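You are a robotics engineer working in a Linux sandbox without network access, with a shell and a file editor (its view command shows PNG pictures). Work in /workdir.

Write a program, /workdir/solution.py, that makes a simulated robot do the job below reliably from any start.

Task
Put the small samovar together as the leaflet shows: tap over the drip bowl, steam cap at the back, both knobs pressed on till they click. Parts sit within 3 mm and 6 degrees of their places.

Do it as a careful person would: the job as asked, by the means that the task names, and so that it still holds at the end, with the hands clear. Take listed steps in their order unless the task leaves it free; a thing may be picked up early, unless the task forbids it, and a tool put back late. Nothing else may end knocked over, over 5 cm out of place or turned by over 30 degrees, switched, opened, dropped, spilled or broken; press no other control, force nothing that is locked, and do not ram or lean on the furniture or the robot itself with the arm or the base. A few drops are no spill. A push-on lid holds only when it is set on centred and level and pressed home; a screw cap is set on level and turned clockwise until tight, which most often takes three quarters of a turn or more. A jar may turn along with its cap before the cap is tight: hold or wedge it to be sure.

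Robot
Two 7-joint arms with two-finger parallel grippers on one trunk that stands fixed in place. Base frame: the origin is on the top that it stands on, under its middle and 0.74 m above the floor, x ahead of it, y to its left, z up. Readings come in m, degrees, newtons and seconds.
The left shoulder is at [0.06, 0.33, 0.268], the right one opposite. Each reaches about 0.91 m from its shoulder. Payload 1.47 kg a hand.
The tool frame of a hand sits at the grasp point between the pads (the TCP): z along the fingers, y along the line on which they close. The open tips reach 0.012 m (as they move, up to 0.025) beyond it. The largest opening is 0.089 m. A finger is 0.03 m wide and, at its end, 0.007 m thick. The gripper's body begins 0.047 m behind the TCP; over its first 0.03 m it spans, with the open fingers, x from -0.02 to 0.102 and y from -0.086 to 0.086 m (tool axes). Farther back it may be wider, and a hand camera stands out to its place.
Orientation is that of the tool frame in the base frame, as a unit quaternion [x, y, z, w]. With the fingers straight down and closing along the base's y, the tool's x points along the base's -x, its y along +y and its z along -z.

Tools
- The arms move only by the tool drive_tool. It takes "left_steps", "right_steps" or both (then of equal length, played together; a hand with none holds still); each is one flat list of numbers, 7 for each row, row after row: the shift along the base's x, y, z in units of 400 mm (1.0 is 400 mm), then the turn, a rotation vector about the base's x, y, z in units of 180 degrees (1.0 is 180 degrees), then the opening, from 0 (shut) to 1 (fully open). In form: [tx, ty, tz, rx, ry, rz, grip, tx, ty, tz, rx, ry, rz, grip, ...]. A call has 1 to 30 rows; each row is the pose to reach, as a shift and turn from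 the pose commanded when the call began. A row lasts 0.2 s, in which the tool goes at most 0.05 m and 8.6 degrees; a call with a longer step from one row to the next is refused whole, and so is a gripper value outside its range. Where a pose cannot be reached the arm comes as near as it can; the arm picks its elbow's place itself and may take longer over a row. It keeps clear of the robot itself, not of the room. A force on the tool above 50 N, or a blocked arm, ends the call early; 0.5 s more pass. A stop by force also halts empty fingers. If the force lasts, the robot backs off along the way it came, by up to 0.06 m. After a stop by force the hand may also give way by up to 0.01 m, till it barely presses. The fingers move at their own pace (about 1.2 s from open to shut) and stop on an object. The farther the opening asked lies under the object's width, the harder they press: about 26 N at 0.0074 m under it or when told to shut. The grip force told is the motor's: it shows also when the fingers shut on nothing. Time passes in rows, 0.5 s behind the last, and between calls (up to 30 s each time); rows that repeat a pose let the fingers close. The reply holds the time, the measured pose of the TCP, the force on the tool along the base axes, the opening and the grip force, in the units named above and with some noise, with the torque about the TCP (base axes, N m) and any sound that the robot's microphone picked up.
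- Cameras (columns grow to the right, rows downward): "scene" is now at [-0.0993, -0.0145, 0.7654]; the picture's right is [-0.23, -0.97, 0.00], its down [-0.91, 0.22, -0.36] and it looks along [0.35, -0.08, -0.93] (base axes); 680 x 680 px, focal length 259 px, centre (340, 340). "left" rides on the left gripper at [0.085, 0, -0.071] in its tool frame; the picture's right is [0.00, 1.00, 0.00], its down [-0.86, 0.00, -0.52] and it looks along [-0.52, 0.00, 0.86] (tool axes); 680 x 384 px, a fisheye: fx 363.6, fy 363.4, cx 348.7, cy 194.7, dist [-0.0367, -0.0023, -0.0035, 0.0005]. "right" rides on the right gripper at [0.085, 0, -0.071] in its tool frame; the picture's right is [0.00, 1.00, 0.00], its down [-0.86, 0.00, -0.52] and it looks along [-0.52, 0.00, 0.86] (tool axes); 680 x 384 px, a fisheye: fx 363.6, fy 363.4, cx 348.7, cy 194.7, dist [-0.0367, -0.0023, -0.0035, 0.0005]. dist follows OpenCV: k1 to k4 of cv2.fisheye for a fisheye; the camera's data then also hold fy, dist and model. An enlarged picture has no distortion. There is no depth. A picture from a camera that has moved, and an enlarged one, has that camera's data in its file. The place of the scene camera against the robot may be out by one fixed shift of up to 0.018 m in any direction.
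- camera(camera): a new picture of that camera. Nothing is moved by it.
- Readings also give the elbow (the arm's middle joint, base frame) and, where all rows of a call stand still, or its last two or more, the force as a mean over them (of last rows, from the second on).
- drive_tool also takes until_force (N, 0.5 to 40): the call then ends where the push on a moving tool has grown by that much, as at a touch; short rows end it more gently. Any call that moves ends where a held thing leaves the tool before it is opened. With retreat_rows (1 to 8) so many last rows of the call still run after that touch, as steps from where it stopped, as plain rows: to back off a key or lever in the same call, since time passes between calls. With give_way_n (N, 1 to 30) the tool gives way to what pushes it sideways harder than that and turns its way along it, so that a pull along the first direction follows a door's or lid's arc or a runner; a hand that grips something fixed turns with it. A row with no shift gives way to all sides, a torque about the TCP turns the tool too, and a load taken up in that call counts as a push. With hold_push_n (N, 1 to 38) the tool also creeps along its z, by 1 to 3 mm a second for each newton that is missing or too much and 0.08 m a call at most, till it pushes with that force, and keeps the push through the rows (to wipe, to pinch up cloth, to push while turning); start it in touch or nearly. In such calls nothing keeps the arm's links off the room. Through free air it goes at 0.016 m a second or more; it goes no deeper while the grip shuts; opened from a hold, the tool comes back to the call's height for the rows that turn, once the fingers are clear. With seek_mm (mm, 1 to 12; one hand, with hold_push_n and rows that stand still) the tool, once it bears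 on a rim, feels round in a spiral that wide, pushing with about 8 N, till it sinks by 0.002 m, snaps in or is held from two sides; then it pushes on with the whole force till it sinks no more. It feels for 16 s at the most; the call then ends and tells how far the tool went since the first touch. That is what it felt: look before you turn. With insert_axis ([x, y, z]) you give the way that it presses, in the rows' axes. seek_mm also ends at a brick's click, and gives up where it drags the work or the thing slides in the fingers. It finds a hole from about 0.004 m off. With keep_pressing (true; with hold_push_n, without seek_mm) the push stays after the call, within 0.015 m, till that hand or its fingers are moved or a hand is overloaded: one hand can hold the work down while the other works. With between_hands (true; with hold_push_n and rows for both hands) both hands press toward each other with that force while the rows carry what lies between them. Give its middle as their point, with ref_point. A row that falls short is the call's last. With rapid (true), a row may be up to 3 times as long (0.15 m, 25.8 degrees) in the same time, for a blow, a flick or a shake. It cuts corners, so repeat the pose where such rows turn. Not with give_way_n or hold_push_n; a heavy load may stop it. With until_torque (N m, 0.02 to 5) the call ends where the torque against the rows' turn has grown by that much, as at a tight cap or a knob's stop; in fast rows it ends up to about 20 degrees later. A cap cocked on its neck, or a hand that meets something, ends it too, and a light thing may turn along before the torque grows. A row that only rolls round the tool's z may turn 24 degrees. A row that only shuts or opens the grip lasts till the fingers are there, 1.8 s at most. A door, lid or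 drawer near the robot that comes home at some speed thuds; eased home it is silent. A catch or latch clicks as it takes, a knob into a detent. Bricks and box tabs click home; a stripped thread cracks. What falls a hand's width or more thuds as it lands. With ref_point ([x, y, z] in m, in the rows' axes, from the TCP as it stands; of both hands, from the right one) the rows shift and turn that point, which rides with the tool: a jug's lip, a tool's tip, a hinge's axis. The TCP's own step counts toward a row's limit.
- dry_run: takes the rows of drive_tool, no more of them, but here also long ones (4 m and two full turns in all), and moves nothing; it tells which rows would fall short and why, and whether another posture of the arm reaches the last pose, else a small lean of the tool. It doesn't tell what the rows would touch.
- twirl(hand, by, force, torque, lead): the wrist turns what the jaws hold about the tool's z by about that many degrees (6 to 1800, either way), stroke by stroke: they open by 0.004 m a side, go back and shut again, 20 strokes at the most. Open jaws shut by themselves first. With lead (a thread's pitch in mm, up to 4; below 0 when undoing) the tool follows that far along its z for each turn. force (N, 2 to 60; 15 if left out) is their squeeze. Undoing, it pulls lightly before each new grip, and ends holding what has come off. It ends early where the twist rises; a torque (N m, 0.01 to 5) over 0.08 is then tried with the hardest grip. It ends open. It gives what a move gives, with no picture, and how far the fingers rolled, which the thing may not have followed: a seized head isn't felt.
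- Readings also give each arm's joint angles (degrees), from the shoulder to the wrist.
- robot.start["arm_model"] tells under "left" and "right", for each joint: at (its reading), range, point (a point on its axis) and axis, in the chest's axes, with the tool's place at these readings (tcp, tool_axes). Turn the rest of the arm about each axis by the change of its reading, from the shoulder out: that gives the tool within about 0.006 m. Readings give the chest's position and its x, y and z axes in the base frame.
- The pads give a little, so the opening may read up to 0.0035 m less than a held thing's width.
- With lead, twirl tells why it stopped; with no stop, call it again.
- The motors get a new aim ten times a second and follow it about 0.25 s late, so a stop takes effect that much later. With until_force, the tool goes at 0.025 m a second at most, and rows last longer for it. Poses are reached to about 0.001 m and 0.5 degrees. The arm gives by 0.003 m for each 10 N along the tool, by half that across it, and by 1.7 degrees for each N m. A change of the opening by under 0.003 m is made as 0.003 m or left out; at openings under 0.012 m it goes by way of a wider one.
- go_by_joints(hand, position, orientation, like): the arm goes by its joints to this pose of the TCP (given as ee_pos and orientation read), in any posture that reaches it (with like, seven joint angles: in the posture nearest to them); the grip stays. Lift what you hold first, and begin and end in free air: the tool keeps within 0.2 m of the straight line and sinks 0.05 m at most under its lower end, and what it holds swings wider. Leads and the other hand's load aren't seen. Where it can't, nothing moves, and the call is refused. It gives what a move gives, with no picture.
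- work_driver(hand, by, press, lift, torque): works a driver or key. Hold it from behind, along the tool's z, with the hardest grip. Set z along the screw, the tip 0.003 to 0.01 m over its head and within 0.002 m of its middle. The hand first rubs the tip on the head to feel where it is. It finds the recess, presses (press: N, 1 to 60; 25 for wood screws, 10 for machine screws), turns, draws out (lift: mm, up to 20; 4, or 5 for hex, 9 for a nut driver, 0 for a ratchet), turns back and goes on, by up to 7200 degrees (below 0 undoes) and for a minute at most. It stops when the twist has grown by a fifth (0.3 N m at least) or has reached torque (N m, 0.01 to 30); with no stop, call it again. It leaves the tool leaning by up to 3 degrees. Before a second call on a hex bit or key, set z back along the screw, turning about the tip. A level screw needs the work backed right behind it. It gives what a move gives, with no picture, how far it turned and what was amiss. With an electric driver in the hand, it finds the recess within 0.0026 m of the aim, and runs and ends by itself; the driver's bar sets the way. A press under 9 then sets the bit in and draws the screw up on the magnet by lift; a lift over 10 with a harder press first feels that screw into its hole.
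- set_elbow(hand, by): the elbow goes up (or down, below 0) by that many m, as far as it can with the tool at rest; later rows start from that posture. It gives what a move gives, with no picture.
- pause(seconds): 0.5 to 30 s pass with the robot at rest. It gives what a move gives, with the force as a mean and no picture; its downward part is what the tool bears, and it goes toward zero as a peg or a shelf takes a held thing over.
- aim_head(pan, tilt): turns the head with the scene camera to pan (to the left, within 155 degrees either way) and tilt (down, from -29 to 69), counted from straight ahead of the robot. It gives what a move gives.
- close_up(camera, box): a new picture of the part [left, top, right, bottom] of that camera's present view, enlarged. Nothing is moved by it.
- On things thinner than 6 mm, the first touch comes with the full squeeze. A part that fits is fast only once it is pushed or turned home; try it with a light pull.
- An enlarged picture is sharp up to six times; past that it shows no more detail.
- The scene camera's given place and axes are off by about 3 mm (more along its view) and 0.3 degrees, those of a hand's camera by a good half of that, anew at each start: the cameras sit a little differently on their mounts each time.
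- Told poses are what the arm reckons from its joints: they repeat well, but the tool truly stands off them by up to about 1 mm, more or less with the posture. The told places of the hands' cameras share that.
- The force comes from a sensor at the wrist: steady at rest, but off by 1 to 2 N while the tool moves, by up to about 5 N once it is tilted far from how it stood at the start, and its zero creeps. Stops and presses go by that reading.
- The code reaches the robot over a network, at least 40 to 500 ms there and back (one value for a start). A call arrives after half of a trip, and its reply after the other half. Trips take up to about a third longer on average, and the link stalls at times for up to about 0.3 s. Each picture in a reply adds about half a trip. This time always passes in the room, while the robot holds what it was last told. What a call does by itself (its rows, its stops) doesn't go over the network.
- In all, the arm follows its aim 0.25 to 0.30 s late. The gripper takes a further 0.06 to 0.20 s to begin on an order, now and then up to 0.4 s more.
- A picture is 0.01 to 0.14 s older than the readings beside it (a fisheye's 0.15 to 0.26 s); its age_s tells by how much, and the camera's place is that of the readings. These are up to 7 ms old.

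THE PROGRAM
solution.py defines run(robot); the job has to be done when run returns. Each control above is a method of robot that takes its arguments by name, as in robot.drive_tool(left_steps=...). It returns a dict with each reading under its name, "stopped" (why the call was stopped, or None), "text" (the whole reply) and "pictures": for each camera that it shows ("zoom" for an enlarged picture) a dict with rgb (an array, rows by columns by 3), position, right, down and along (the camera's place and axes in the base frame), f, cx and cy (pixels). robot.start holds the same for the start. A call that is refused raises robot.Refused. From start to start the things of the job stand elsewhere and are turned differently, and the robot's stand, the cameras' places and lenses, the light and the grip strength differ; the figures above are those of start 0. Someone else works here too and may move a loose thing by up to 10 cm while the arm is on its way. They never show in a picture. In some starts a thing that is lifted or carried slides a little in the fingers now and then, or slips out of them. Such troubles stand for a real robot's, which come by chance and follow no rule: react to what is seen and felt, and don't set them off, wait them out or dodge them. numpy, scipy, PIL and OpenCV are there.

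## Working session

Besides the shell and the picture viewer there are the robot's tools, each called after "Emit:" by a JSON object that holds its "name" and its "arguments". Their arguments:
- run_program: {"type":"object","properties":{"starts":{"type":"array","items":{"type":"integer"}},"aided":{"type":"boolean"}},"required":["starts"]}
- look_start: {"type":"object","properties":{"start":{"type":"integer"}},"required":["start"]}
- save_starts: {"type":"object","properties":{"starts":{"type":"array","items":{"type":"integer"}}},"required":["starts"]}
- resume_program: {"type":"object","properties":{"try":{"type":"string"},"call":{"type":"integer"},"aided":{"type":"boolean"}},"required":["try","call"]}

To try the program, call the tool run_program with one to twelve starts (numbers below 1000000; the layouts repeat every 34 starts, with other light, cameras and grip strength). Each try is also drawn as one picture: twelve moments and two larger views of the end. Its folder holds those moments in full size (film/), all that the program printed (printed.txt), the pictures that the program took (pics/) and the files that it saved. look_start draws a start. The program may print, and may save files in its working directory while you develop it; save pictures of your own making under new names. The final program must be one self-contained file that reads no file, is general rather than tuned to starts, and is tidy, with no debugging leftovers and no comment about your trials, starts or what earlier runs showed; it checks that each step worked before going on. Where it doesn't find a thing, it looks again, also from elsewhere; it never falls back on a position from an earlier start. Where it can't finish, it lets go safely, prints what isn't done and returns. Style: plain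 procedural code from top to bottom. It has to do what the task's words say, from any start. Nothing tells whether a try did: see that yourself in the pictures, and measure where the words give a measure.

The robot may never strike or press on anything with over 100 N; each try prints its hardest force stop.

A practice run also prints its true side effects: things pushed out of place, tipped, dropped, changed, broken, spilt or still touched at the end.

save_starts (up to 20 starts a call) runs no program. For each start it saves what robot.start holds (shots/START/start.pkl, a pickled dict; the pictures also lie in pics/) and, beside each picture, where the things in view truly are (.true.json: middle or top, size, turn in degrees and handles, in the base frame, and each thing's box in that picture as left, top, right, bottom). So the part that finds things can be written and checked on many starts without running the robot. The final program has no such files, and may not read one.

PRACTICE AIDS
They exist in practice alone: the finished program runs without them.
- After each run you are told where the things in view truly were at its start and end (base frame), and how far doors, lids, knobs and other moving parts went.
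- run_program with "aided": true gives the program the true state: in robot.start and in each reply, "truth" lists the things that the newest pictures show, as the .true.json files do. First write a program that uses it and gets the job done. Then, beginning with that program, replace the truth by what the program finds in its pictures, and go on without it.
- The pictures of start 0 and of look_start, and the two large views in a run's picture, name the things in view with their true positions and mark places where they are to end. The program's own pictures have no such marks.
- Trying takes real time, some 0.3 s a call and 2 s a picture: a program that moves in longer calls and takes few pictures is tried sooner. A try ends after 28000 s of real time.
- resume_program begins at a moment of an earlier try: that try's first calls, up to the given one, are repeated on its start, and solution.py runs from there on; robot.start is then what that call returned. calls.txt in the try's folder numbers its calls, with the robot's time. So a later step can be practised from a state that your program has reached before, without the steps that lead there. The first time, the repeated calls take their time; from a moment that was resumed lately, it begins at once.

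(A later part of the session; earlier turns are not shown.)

View /tmp/a.png

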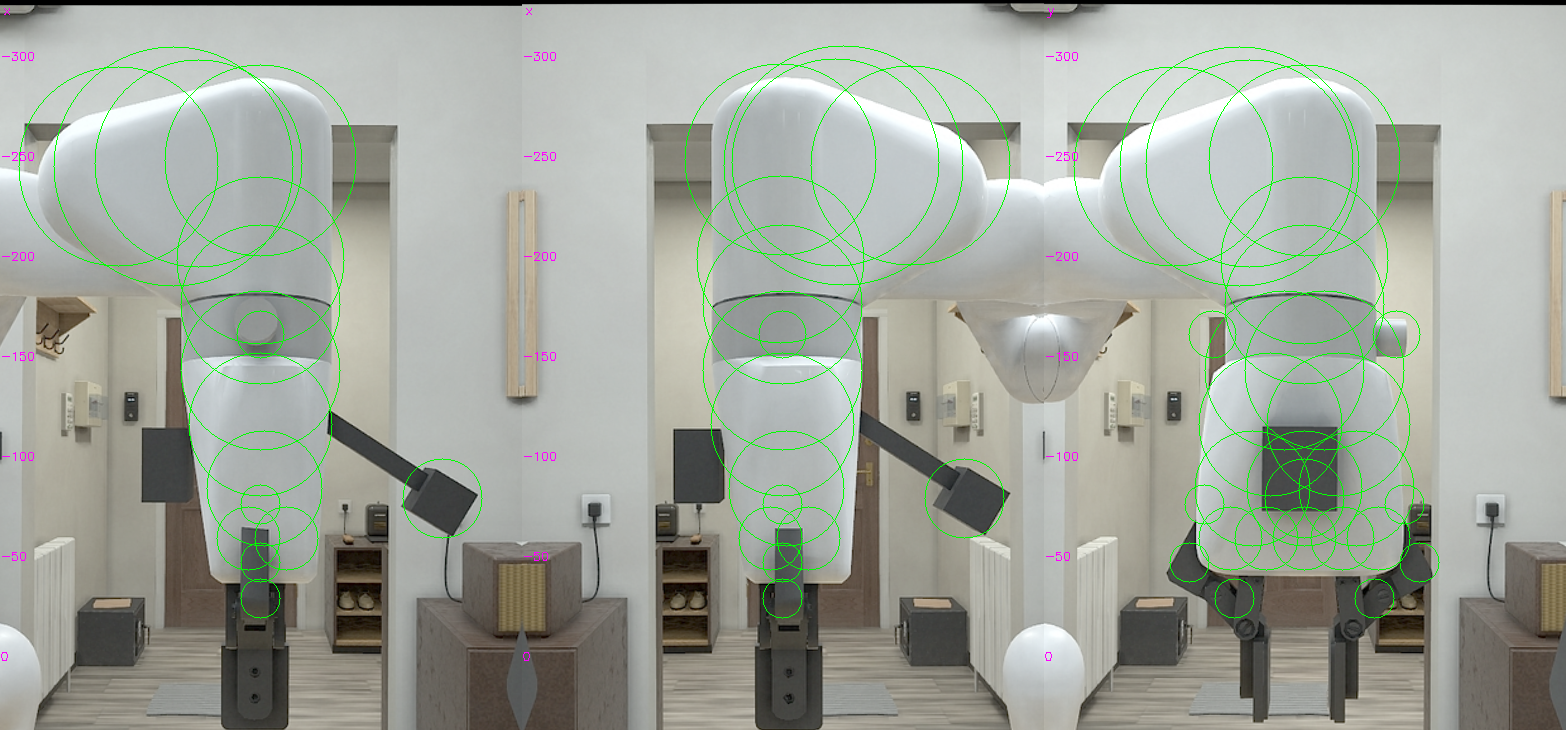

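```bash
cd /workdir && wc -l src/*.py && cat src/a_geom.py src/f_arm.py
```

```text
   96 src/a_geom.py
  160 src/b_shapes.py
   71 src/c_parts.py
  141 src/d_fit.py
  223 src/e_find.py
  254 src/f_arm.py
  136 src/g_move.py
  155 src/h_look.py
  265 src/i_plan.py
  172 src/j_scene.py
  329 src/k_work.py
 2002 total
"""Puts the small samovar together as its leaflet shows.

Every part has a measured shape model. The models are fitted to the pictures of the hand
cameras, grasps and arm paths are planned against them, and each part is set in by touch.
Lengths are in metres and angles in degrees unless a name says otherwise. A pose is a 4 x 4
matrix. A part's own z is its axis, with z = 0 at its underside; the tap points along its -y.
"""
import numpy as np
import cv2
from scipy.spatial import ConvexHull, cKDTree
from scipy.spatial.transform import Rotation

MM = 0.001
UP = np.array([0.0, 0.0, 1.0])
HANDS = ('left', 'right')
RNG = np.random.default_rng(1)


# ---------------------------------------------------------------- geometry

def unit(v):
    v = np.asarray(v, float)
    return v / (np.linalg.norm(v, axis=-1, keepdims=True) + 1e-12)


def norm(v):
    return np.linalg.norm(v, axis=-1)


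def rot(vector):
    """Rotation matrices of rotation vectors in radians."""
    return Rotation.from_rotvec(np.asarray(vector, float)).as_matrix()


def rotvec(matrix):
    return Rotation.from_matrix(matrix).as_rotvec()


def about(axis, degrees):
    return rot(np.radians(np.asarray(degrees, float))[..., None] * np.asarray(axis, float))


def pose(place=(0, 0, 0), turn=np.eye(3)):
    place, turn = np.asarray(place, float), np.asarray(turn, float)
    out = np.zeros(np.broadcast_shapes(place.shape[:-1], turn.shape[:-2]) + (4, 4))
    out[..., :3, :3], out[..., :3, 3], out[..., 3, 3] = turn, place, 1
    return out


def inv(p):
    return np.linalg.inv(p)


def carry(p, points):
    """Points (n, 3) taken into the frame or frames p."""
    return np.asarray(points, float) @ np.swapaxes(p[..., :3, :3], -1, -2) + p[..., None, :3, 3]


def spot(p, point):
    return p[..., :3, :3] @ np.asarray(point, float) + p[..., :3, 3]


def shifted(p, by):
    return pose(p[..., :3, 3] + by, p[..., :3, :3])


def angle(a, b):
    return np.degrees(np.arccos(np.clip(np.sum(unit(a) * unit(b), -1), -1, 1)))


def turn_between(a, b):
    return np.degrees(norm(rotvec(a[..., :3, :3] @ np.swapaxes(b[..., :3, :3], -1, -2))))


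def swing(a, b):
    """The smallest rotation that takes direction a to direction b."""
    a, b = unit(a), unit(b)
    return rot(unit(np.cross(a, b + [1e-7, 2e-7, 0])) * np.radians(angle(a, b))[..., None])


def heading(p):
    return np.degrees(np.arctan2(p[1, 0] - p[0, 1], p[0, 0] + p[1, 1]))


def wrap(degrees, period=360):
    return (degrees + period / 2) % period - period / 2


def sphere_points(count):
    i = np.arange(count) + 0.5
    z, a = 1 - 2 * i / count, i * np.pi * (3 - 5 ** 0.5)
    return np.stack([np.sqrt(1 - z * z) * np.cos(a), np.sqrt(1 - z * z) * np.sin(a), z], 1)


def grid(*ranges):
    return np.stack(np.meshgrid(*ranges, indexing='ij'), -1).reshape(-1, len(ranges))
# ---------------------------------------------------------------- arm and hand models

OPEN = 0.0888
DOWN = about([1, 0, 0], 180)
CAMERA = pose([0.085, 0, -0.071], about([0, 1, 0], -31.1) @ about(UP, 90))
POLE = np.array([[0, 0, 0, 0.068]] + [[-0.03, 0, z, 0.06] for z in np.arange(0.03, 0.85, 0.05)])


def tip_reach(gap):
    """How far the finger tips stand beyond the TCP; they swing on 55 mm links."""
    return np.sqrt(0.055 ** 2 - (gap / 2 - 0.0089) ** 2) - 0.0295


def hand_balls(gap):
    """Balls (x, y, z, radius) that fill the hand, in the tool frame."""
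    y, z = gap / 2 / MM, tip_reach(gap) / MM
    finger = [(x, y + 3.5, z - d, 3.7) for x in (-12, -6, 0, 6, 12)
              for d in (3.6, 9, 15, 21, 28, 35)]
    finger += [(x, y + 8.7, z - d, 5.2) for x in (-3, 3) for d in (15, 22, 29, 36)]
    finger += [(x, y + 8 + k * (12 - y), z - 45 + k * (-10 - z), 8.5)
               for x in (-7, 7) for k in (0, 0.33, 0.66)]
    finger += [(0, y + 20, z - 56, 10), (0, y + 30, z - 64, 9), (0, 0.7 * y + 47, -40 - 0.6 * y, 10),
               (0, 0.4 * y + 44, -78, 10)]
    half = finger + [(x, w, -61, 16) for x in (-6, 13) for w in (0, 19, 37)]
    half += [(2, w, -86, 29) for w in (0, 26)] + [(0, 17, -118, 36), (0, 10, -145, 40),
                                                  (0, 46, -163, 12)]
    rest = [(0, 0, -178, 40), (91, 0, -81, 20), (45, 0, -114, 9), (58, 0, -106, 9), (70, 0, -98, 9)]
    return np.array(half + [(x, -w, h, r) for x, w, h, r in half if w] + rest) * MM


def read_arm(start, hand):
    model, axes = start['arm_model'][hand], np.array(start['chest axes']).T
    points = np.array(model['point'] + [model['tcp']]) @ axes.T + start['chest position']
    axis = unit(np.array(model['axis']) @ axes.T)
    cross = np.cross(np.eye(3), axis[:, None])
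    return dict(at=np.array(model['at']), limits=np.array(model['range']).T, points=points,
                axis=axis, cross=cross,
                tool=Rotation.from_matrix(axes @ np.array(model['tool_axes']).T).as_matrix())


def forward(hand, joints):
    """For rows of joint angles: the joints' places and axes and the tool's pose."""
    arm = STATE[hand]['arm']
    a = np.radians(joints - arm['at'])[..., None, None]
    turns = np.eye(3) + np.sin(a) * arm['cross'] + (1 - np.cos(a)) * (arm['cross'] @ arm['cross'])
    turn, places, axes = np.eye(3), [np.tile(arm['points'][0], (len(joints), 1))], []
    for j in range(7):
        turn = turn @ turns[:, j]
        axes.append(turn @ arm['axis'][j])
        places.append(places[-1] + turn @ (arm['points'][j + 1] - arm['points'][j]))
    return np.stack(places[:7], 1), np.stack(axes, 1), pose(places[7], turn @ arm['tool'])


def solve_joints(hand, joints, goal, rounds=25):
    """The least change of each row of joints that reaches goal, and whether it does."""
    low, high = STATE[hand]['arm']['limits'] + [[3], [-3]]
    for i in range(rounds + 1):
        places, axes, tool = forward(hand, joints)
        miss = np.hstack([goal[..., :3, 3] - tool[:, :3, 3],
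                          0.2 * rotvec(goal[..., :3, :3] @ tool[:, :3, :3].transpose(0, 2, 1))])
        if i == rounds or norm(miss).max() < 0.1 * MM:
            return joints, norm(miss) < 0.5 * MM
        slope = np.concatenate([np.cross(axes, tool[:, None, :3, 3] - places), 0.2 * axes], 2)
        for _ in range(2):
            gram = slope.transpose(0, 2, 1) @ slope + 5e-5 * np.eye(6)
            step = np.degrees(slope @ np.linalg.solve(gram, miss[..., None]))[..., 0]
            slope = slope * ~((joints <= low) & (step < 0) | (joints >= high) & (step > 0))[..., None]
        step *= np.minimum(1, 30 / (np.abs(step).max(1, keepdims=True) + 1e-9))
        joints = np.clip(joints + step, low, high)


def arm_balls(hand, joints):
    """Balls round the links, and the tool's pose: 2 at the shoulder, 7 up to the elbow, then the rest."""
    places, axes, tool = forward(hand, joints)
    shoulder, upper, elbow, wrist, flange = places[:, [1, 2, 3, 4, 6]].transpose(1, 0, 2)
    bend = wrist - axes[:, 4] * np.sum((wrist - elbow) * axes[:, 4], 1, keepdims=True) * 0.75
    back, aside = flange - 0.1 * tool[:, :3, 2], axes * (-1 if hand == 'left' else 1)
    balls = [(shoulder + 0.046 * aside[:, 1], 0.061), (shoulder + 0.087 * aside[:, 1], 0.056)]
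    balls += [(shoulder + k * (upper - shoulder) + out * aside[:, 1], radius) for k, out, radius in (
        (0.25, 0.05, 0.06), (0.5, 0, 0.07), (0.75, 0, 0.06), (1, 0, 0.06))]
    balls += [(elbow + 0.032 * aside[:, 3], 0.062), (elbow - 0.025 * aside[:, 3], 0.058),
              ((elbow + bend) / 2, 0.068)]
    balls += [(bend + k * (wrist - bend), 0.055) for k in (0, 0.2, 0.4, 0.6)]
    balls += [(bend + 0.8 * (wrist - bend), 0.062), (wrist - 0.033 * aside[:, 5], 0.06),
              (wrist + 0.015 * aside[:, 5], 0.05), ((wrist + back) / 2, 0.052), (back, 0.048),
              ((back + flange) / 2, 0.042)]
    return np.stack([np.c_[p, np.full(len(p), r)] for p, r in balls], 1), tool


def column_balls(hand, waist=0.066):
    x, y, _ = STATE[hand]['arm']['points'][0]
    return np.array([[x, y, z, waist if 0 < z < 0.18 else 0.066] for z in np.arange(0, 0.28, 0.03)])


def place_balls(tool, balls):
    middles = carry(tool, balls[:, :3])
    return np.concatenate([middles, np.broadcast_to(balls[:, 3:], middles.shape[:-1] + (1,))], -1)


def robot_part(hand, joints, gap):
    """Balls round one arm and its hand."""
    links, tool = arm_balls(hand, joints[None])
    grip = hand_balls(gap)
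    return np.vstack([links[0], place_balls(tool[0], grip[grip[:, 3] > 0.005])])


def ball_gap(a, b):
    """The least gap between each row of balls a and the balls b."""
    square = (np.sum(a[..., :3] ** 2, -1)[..., None] + np.sum(b[..., :3] ** 2, -1)[..., None, :]
              - 2 * a[..., :3] @ np.swapaxes(b[..., :3], -1, -2))
    return ((np.sqrt(np.abs(square)) - b[..., None, :, 3]).min(-1) - a[..., 3]).min(-1)


def room_gap(room, balls, far=0.04):
    """The least gap, up to far, between each row of balls and the table or the room's points."""
    gap = np.minimum(balls[..., 2] - balls[..., 3], far)
    for low, high in ((0, 0.012), (0.012, 1)):
        some = (balls[..., 3] >= low) & (balls[..., 3] < high)
        if some.any():
            bound = far + balls[some][:, 3].max()
            near = room.query(balls[some][:, :3], distance_upper_bound=bound)[0]
            gap[some] = np.minimum(gap[some], near - balls[some][:, 3])
    return gap.min(-1)


def body_gap(hand, joints, room, load):
    """The arm's least gap to the room and to the robot, and the tool's pose; load is in the hand.

    Joint angles that the robot has refused count as an obstacle too.
    """
    links, tool = arm_balls(hand, joints)
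    small = load[:, 3] <= 0.0095
    front = np.concatenate([links[:, 9:], place_balls(tool, np.vstack([load[~small], load[small][::5]]))], 1)
    whole, other = np.concatenate([links[:, 2:9], front], 1), other_hand(hand)
    gaps = [room_gap(room, links), ball_gap(whole, POLE) - 0.002,
            ball_gap(whole, np.vstack([STATE[other]['balls'], column_balls(other)])) - 0.017,
            ball_gap(front[:, :10], column_balls(hand)) - 0.001,
            ball_gap(front[:, 10:], column_balls(hand)) - 0.011,
            ball_gap(front, links[:, :2]) - 0.003, ball_gap(front[:, 5:], links[:, 2:6]),
            np.min([links[..., 0] + 0.3, 0.95 - np.abs(links[..., 1])], (0, 2))]
    gaps += [(np.abs(joints - barred).max(1) - 5) * 2 * MM for barred in STATE[hand]['barred']]
    return np.min(gaps, 0), tool


def other_hand(hand):
    return HANDS[hand == 'left']


def between(a, b, length=0.01, degrees=4):
    """Poses on the straight way from a to b, b included."""
    spin = rotvec(b[:3, :3] @ a[:3, :3].T)
    shift = b[:3, 3] - a[:3, 3]
    count = int(max(norm(shift) / length, np.degrees(norm(spin)) / degrees)) + 1
    share = np.arange(1, count + 1)[:, None] / count
    return pose(a[:3, 3] + share * shift, rot(share * spin) @ a[:3, :3])


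def posture_cost(hand, joints):
    low, high = STATE[hand]['arm']['limits']
    slack = np.minimum(joints - low, high - joints)
    return (np.sum(np.maximum(0, 1 - slack / 22) ** 2, 1) * 2
            + 3 * np.maximum(0, 1 - np.abs(joints[:, 5]) / 35) ** 2
            + np.abs(joints[:, [2, 4]]).sum(1) / 300 + 0.7 * (joints[:, 5] < 0)
            + 0.5 * np.maximum(0, 1 - joints[:, 3] / 35))


def reach_cost(hand, tools):
    """A rough cost of reaching tool poses, inf where the wrist would be out of range."""
    wrist = tools[:, :3, 3] - 0.3 * tools[:, :3, 2] - STATE[hand]['arm']['points'][1]
    far, inward = norm(wrist), np.maximum(0, -np.sum(tools[:, :2, 2] * unit(wrist[:, :2]), 1))
    cost = inward + 8 * np.maximum(0, far - 0.6) + 8 * np.maximum(0, 0.25 - far)
    body = place_balls(tools, np.array([[0, 0, -0.09, 0.03], [0, 0, -0.2, 0.04], [0.09, 0, -0.08, 0.02]]))
    clear = ball_gap(body, np.vstack([column_balls('left'), column_balls('right'), POLE])) > 0
    return np.where((far < 0.74) & (far > 0.12) & clear, cost, np.inf)


def find_posture(hand, stations, room, load, near=None):
    """Joints at the first of the stations from which the tool goes straight through the others.

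    Returns the joints and their cost, or None.
    """
    near = joints_now(hand) if near is None else near
    low, high = STATE[hand]['arm']['limits']
    seeds = RNG.uniform(low, high, (50, 7)) * RNG.choice([0.1, 0.4, 1], (50, 1))
    seeds[:, 3], seeds[:36, 5] = RNG.uniform(60, 170, 50), RNG.uniform(20, 120, 36)
    seeds[:, 6] = RNG.uniform(low[6], high[6], 50)
    joints, good = solve_joints(hand, np.vstack([near, seeds]), stations[-1], 20)
    joints, cost = joints[good], np.zeros(good.sum())
    way = [stations[-1]] + [p for a, b in zip(stations[::-1], stations[-2::-1])
                            for p in between(a, b, 0.03, 12)]
    for goal in way:
        if not len(joints):
            return None
        moved, good = solve_joints(hand, joints, goal, 8)
        gap = body_gap(hand, moved, room, load)[0]
        good &= (gap > 0.008) & (np.abs(moved - joints).max(1) < 25)
        cost = np.maximum(cost, posture_cost(hand, moved) + 30 * np.maximum(0, 0.03 - gap))
        joints, cost = moved[good], cost[good]
    if not len(joints):
        return None
    best = np.argmin(cost + norm(joints - near) / 250)
    return joints[best], cost[best]


def find_path(hand, goal, room, load, lean=180):
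    """A clear way through joint space to goal: two trees grown toward each other, then shortened."""
    start = joints_now(hand)
    low, high = STATE[hand]['arm']['limits'] + [[4], [-4]]
    ends = np.array([start, goal])
    end_gap, end_tool = body_gap(hand, ends, room, load)
    load_gap = room_gap(room, place_balls(end_tool, load))
    lean = max(lean, angle(end_tool[:, :3, 2], -UP).max() + 5)

    def clear_share(a, b):
        count = int(np.abs(b - a).max() / 2.5) + 2
        joints = np.linspace(a, b, count)
        gap, tool = body_gap(hand, joints, room, load)
        away = norm(joints[:, None] - ends)
        good = gap > np.minimum(0.012, (end_gap - 0.002 + away * 2e-4).min(1))
        good &= room_gap(room, place_balls(tool, load)) > np.minimum(
            0.03, (load_gap - 0.003 + away * 6e-4).min(1))
        good &= angle(tool[:, :3, 2], -UP) < lean
        return 1.0 if good.all() else max(np.argmin(good) - 2, 0) / (count - 1)

    trees, path = [[[start]], [[goal]]], [start, goal] if clear_share(start, goal) == 1 else None
    for i in range(1200):
        if path:
            break
        grown, rest = trees[i % 2], trees[1 - i % 2]
        aim = grown[RNG.integers(len(grown))][-1]
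        if RNG.random() < 0.4:
            higher = shifted(forward(hand, aim[None])[2][0], RNG.normal([0, 0, 0.1], 0.06))
            aim = solve_joints(hand, aim[None], higher, 6)[0][0]
        else:
            aim = np.clip(aim + RNG.random() * (rest[0][0] - aim) + RNG.normal(0, 30, 7), low, high)
        for tree in (grown, rest):
            branch = min(tree, key=lambda b: norm(b[-1] - aim))
            share = clear_share(branch[-1], aim)
            if share == 0:
                break
            aim = branch[-1] + share * (aim - branch[-1])
            tree.append(branch + [aim])
            if tree is rest and share == 1:
                path = trees[0][-1] + trees[1][-1][-2::-1]
    for _ in range(40 if path and len(path) > 2 else 0):
        i, j = np.sort(RNG.choice(len(path) - 1, 2, replace=False))
        a, b = (path[k] + RNG.choice([0, 1, RNG.random()]) * (path[k + 1] - path[k]) for k in (i, j))
        shorter = path[:i + 1] + [a, b] + path[j + 1:]
        shorter = [q for q, r in zip(shorter, shorter[1:]) if norm(q - r) > 1e-6] + [goal]
        if len(shorter) <= max(len(path), 4) and clear_share(a, b) == 1:
            path = shorter
        if len(path) <= 2:
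            break
    return path
```

```bash
cd /workdir && cat src/g_move.py src/h_look.py
```

```text
# ---------------------------------------------------------------- moving the robot

STATE = {}


class Trouble(Exception):
    """A step went wrong in a way that calls for a fresh look and another go."""


def begin(robot):
    STATE.clear()
    STATE.update(robot=robot, reply=robot.start, things=[], active=None)
    for hand in HANDS:
        STATE[hand] = dict(arm=read_arm(robot.start, hand), aim=tool_now(hand), grip=1.0, held=None,
                           mount=np.eye(4), calibrated=False, wood=None, barred=[])
        stand_by(hand)


def stand_by(hand):
    """Notes where an arm stands while the other one works."""
    STATE['active'] = None
    STATE[hand]['balls'] = robot_part(hand, joints_now(hand), reading(hand, 'width'))


def others_than(*these):
    return [thing for thing in STATE['things'] if all(thing is not one for one in these)]


def room_of(things):
    points = np.vstack([carry(p, shape['skin']) for shape, p in solids(things)])
    return cKDTree(points, leafsize=32, balanced_tree=False, compact_nodes=False)


def reading(hand, name):
    return np.array(STATE['reply'][f'{hand}_{name}'])


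def joints_now(hand):
    return reading(hand, 'joint angles')


def tool_now(hand):
    return pose(reading(hand, 'ee_pos'), Rotation.from_quat(reading(hand, 'orientation')).as_matrix())


def drive(hand, poses, **options):
    """Takes the tool through poses, one a row. Returns why it stopped early, if it did."""
    me = STATE[hand]
    for first in range(0, len(poses), 30):
        rows, aim = np.array(poses[first:first + 30]), me['aim']
        steps = np.c_[(rows[:, :3, 3] - aim[:3, 3]) / 0.4, rotvec(rows[:, :3, :3] @ aim[:3, :3].T) / np.pi,
                      np.full(len(rows), me['grip'])]
        reply = STATE['robot'].drive_tool(**{hand + '_steps': steps.ravel().tolist()}, **options)
        STATE['reply'], me['aim'] = reply, rows[-1]
        if reply.get('heard'): log('  SOUND', reply['heard'])  #dbg
        if reply['stopped'] or 'out of reach' in reply['text']:
            if 'as much as was asked' not in str(reply['stopped']): log('  STOP', reply['stopped'] or reply['text'][-300:])  #dbg
            way = np.concatenate([between(a, b, 0.2 * MM, 0.5) for a, b in zip([aim, *rows], rows)])
            now = tool_now(hand)
            me['aim'] = way[np.argmin(norm(way[:, :3, 3] - now[:3, 3]) + turn_between(way, now) * MM / 5)]
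            return reply['stopped'] or 'out of reach'
    return None


def line(hand, goal, length=0.02, rest=0, **options):
    return drive(hand, list(between(STATE[hand]['aim'], goal, length, 6)) + [goal] * rest, **options)


def settle(hand, goal):
    """Takes the tool to goal through free air, and trims it if it then reads clearly off."""
    for _ in range(3):
        why = line(hand, goal, rest=1)
        if why:
            raise Trouble(f'the {hand} arm was stopped: {why}')
        now = tool_now(hand)
        if norm(now[:3, 3] - goal[:3, 3]) < 1.1 * MM and turn_between(now, goal) < 0.8:
            break
        log('  settle', (now - goal)[:3, 3] * 1000, np.degrees(rotvec(now[:3, :3] @ goal[:3, :3].T)))  #dbg
        STATE[hand]['aim'] = now
    if norm(now[:3, 3] - goal[:3, 3]) > 4 * MM or turn_between(now, goal) > 3:
        STATE[hand]['barred'].append(joints_now(hand))
        raise Trouble(f'the {hand} arm falls short')


def set_gap(hand, gap):
    STATE[hand]['grip'] = float(np.clip(gap / OPEN, 0, 1))
    drive(hand, [STATE[hand]['aim']] * 2)


def go_joints(hand, joints):
    """One move by the joints; False if the robot refuses it."""
    goal = forward(hand, joints[None])[2][0]
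    try:
        STATE['reply'] = STATE['robot'].go_by_joints(
            hand=hand, position=goal[:3, 3].tolist(), like=joints.tolist(),
            orientation=Rotation.from_matrix(goal[:3, :3]).as_quat().tolist())
    except STATE['robot'].Refused:
        log('  REFUSED', hand, joints_now(hand).round(), joints.round(), joints_now(other_hand(hand)).round())  #dbg
        return False
    if STATE['reply'].get('heard'): log('  SOUND', STATE['reply']['heard'])  #dbg
    why, held = STATE['reply']['stopped'], STATE[hand]['held']
    STATE[hand]['aim'] = tool_now(hand) if why else goal
    if held and not holding(hand):
        raise Trouble(f"the {held['kind']} slipped out")
    if why:
        STATE[hand]['barred'].append(joints)
        raise Trouble(f'the {hand} arm was stopped: {why}')
    return True


def travel(hand, path):
    """Follows a way through joint space in short stretches; False if one of them is refused."""
    for a, b in zip(path, path[1:]):
        stops = np.linspace(a, b, int(np.abs(b - a).max() / 45) + 2)
        for last, joints in zip(stops, stops[1:]):
            if not go_joints(hand, joints):
                for half in ((last + joints) / 2, joints):
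                    if not go_joints(hand, half):
                        STATE[hand]['barred'].append(half)
                        return False
    return True


def load_balls(hand):
    """Balls round the hand and what it holds, in the tool frame."""
    balls, held = hand_balls(reading(hand, 'width')), STATE[hand]['held']
    if held is None:
        return balls
    return np.vstack([balls, place_balls(held['in hand'], SHAPES[held['kind']]['balls'])])


def camera_pose(place, target, turn):
    """The tool pose that puts the hand's camera at place, facing target, its top toward turn."""
    along = unit(np.subtract(target, place))
    right = unit(np.cross(along, turn))
    return pose(place, np.stack([right, np.cross(along, right), along], 1)) @ inv(CAMERA)
# ---------------------------------------------------------------- taking pictures

def fingers(tool, gap):
    return [(SHAPES['finger'], tool @ pose([0, s * gap / 2, tip_reach(gap)], about(UP, 90 - 90 * s)))
            for s in (1, -1)]


def robot_balls(hand):
    """Balls round all of the robot that can stand in the way of the hand's camera."""
    other = other_hand(hand)
    own = hand_balls(reading(hand, 'width'))
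    own = own[(own[:, 3] > 0.008) & (own[:, 0] < 0.04)]
    return np.vstack([place_balls(tool_now(hand), own), place_balls(tool_now(other), hand_balls(OPEN)),
                      arm_balls(hand, joints_now(hand)[None])[0][0, :-2],
                      arm_balls(other, joints_now(other)[None])[0][0],
                      column_balls(hand, 0.052), column_balls(other, 0.052), POLE])


def snap(hand, points=None):
    """A view from the hand's camera, enlarged round the points if any are given."""
    me, tool = STATE[hand], tool_now(hand)
    mend = tool @ me['mount'] @ inv(tool)
    if points is None:
        picture = STATE['robot'].camera(camera=hand)['pictures'][hand]
    else:
        lens = dict(STATE['robot'].start['pictures'][hand], camera=mend @ tool @ CAMERA)
        pixels, size = project(lens, points), np.array(lens['rgb'].shape[1::-1])
        low, high = np.clip(pixels.min(0) - 8, 0, size), np.clip(pixels.max(0) + 8, 0, size)
        half = np.clip((high - low) / 2, 50, size / 2)
        middle = np.clip((low + high) / 2, half, size - half)
        frame = [int(v) for v in (*(middle - half), *(middle + half))]
        picture = STATE['robot'].close_up(camera=hand, box=frame)['pictures']['zoom']
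    if me['held']:
        me['held']['pose'] = tool @ me['held']['in hand']
    view = make_view(picture, mend, fingers(tool, reading(hand, 'width')), robot_balls(hand))
    return view if me['wood'] is None else paint(view, me['wood'])


def round_about(middle, radius):
    return middle + sphere_points(40) * radius


def middle_of(thing):
    return spot(thing['pose'], SHAPES[thing['kind']]['middle'])


def calibrate(hand):
    """Finds how the camera truly sits on the hand from where it sees the hand's own fingers."""
    set_gap(hand, 0.03)
    tool = tool_now(hand)
    pair = fingers(tool, reading(hand, 'width'))
    view = snap(hand, np.vstack([carry(p, shape['hull']) for shape, p in pair]))
    view.update(hides=[], balls=np.zeros((0, 4)))
    eye, along = view['camera'][:3, 3], tool[:3, 2]
    tries = [pose(along * d) for d in np.arange(-12, 13, 4) * MM]
    fits = [fit([(shape, t @ p) for shape, p in pair], [view], 4 * MM, [3 * MM] * 3 + [0.15] * 3,
                pivot=eye, rounds=4) for t in tries]
    best = np.argmax([found for _, found in fits])
    if fits[best][1] > 0.66:
        STATE[hand]['mount'] = inv(tool) @ inv(fits[best][0] @ tries[best]) @ tool @ STATE[hand]['mount']
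    set_gap(hand, OPEN)
    return fits[best][1] > 0.66


def room_for(hand):
    """What a hand has to keep clear of; before the survey, all that could stand on the table."""
    if STATE['things']:
        return room_of(others_than(STATE[hand]['held']))
    across = np.arange(-0.7, 0.7, 0.02)
    return cKDTree(np.vstack([grid(np.arange(0.1, 0.75, 0.02), across, [0.12, 0.19]),
                              grid(np.arange(0.46, 0.75, 0.02), across[10:-10], [0.27])]))


def go_by(hand, joints, room):
    """Takes an arm through free air to these joint angles, once the other is out of its way."""
    if STATE['active'] == other_hand(hand):
        park(other_hand(hand))
    STATE['active'], held = hand, STATE[hand]['held']
    for _ in range(3):
        path = find_path(hand, joints, room, load_balls(hand), 12 if held and held['kind'] == 'tank' else 100)
        if not path or len(path) > 2: log('path', hand, path and len(path), joints.round())  #dbg
        if path and travel(hand, path):
            drive(hand, [STATE[hand]['aim']])
            return True
        if not path or np.allclose(STATE[hand]['barred'][-1], joints):
            break
    STATE[hand]['barred'].append(joints)
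    return False


def go_to(hand, goals, most=1.6):
    """Takes the tool to the first of the goals that it reaches well."""
    room, load, failures = room_for(hand), load_balls(hand), 0
    for goal in goals:
        if room_gap(room, place_balls(goal, load)) > 0.015 and failures < 3:
            posture = find_posture(hand, [goal], room, load)
            if posture and posture[1] < most:
                if go_by(hand, posture[0], room):
                    return True
                failures += 1
    return False


def park(hand):
    """Takes a hand out to its side, high above everything."""
    side = 1 if hand == 'left' else -1
    STATE['active'] = hand
    done = go_to(hand, [pose([0.12, 0.66 * side, z], about(UP, 80 * side) @ DOWN)
                        for z in (0.36, 0.4, 0.44, 0.48)])
    stand_by(hand)
    return done


def survey_views(hand, turn=0):
    """Wide views from above of the part of the table that a hand reaches."""
    me, side = STATE[hand], 1 if hand == 'left' else -1
    column, views = me['arm']['points'][0] * [1, 1, 0], []
    for way, aim in ((-52, 0.3), (-35, 0.6), (0, 0.3), (42, 0.3)):
        out = about(UP, way * side + turn)[:, 0]
        if go_to(hand, [camera_pose(column + (0.36 + d) * out + [0, 0, 0.48 + d], column + aim * out, out)
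                        for d in (0, 0.02, 0.04)]):
            me['calibrated'] = me['calibrated'] or calibrate(hand)
            views.append(snap(hand))
    if me['wood'] is None and views:
        me['wood'] = wood_tone(views)
        views = [paint(view, me['wood']) for view in views]
    return views


def watch_poses(hand, points, far, hides, others):
    """Tool poses that show points from above, and from another side than the other views do."""
    middle, held = points.mean(0), STATE[hand]['held']
    yaw, lean, way = grid(np.arange(0, 360, 30), (0, 20, 40), np.arange(0, 360, 45)).T
    yaw, lean, way = (v[(lean > 0) | (way == 0)] for v in (yaw, lean, way))
    turns = about(about(UP, way)[:, :, 0], lean) @ about(UP, yaw) @ DOWN
    tools = pose(middle - turns @ spot(CAMERA, [0, -far * (0.25 if held else 0.07), far]), turns)
    eyes, out = (tools @ CAMERA)[:, :3, 3], middle - STATE[hand]['arm']['points'][0]
    cost = lean / (2 if held else 20) + angle(turns[:, :, 0], out * [1, 1, 0]) / 150 + reach_cost(hand, tools)
    cost[angle(eyes - middle, UP) > 55] = np.inf
    for view in others:
        cost += np.maximum(0, 40 - angle(middle - eyes, middle - view['camera'][:3, 3])) / 6
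    for i in np.flatnonzero(np.isfinite(cost)):
        cost[i] += 6 * hidden(points, eyes[i], hides).mean()
    return tools[np.argsort(cost)[:min(60, np.isfinite(cost).sum())]]


def watch(points, far, hides, zoom=None, count=2):
    """Views of points from different sides, by the hand that is best placed for it."""
    hands = [hand for hand in HANDS if STATE[hand]['held']] or sorted(HANDS, key=lambda hand: abs(
        norm(points.mean(0) - STATE[hand]['arm']['points'][0]) - 0.4) - 0.15 * (hand == STATE['active']))
    views = []
    for hand in hands:
        while len(views) < count and go_to(hand, watch_poses(hand, points, far, hides, views), 2.5):
            views.append(snap(hand, zoom))
    return views
```

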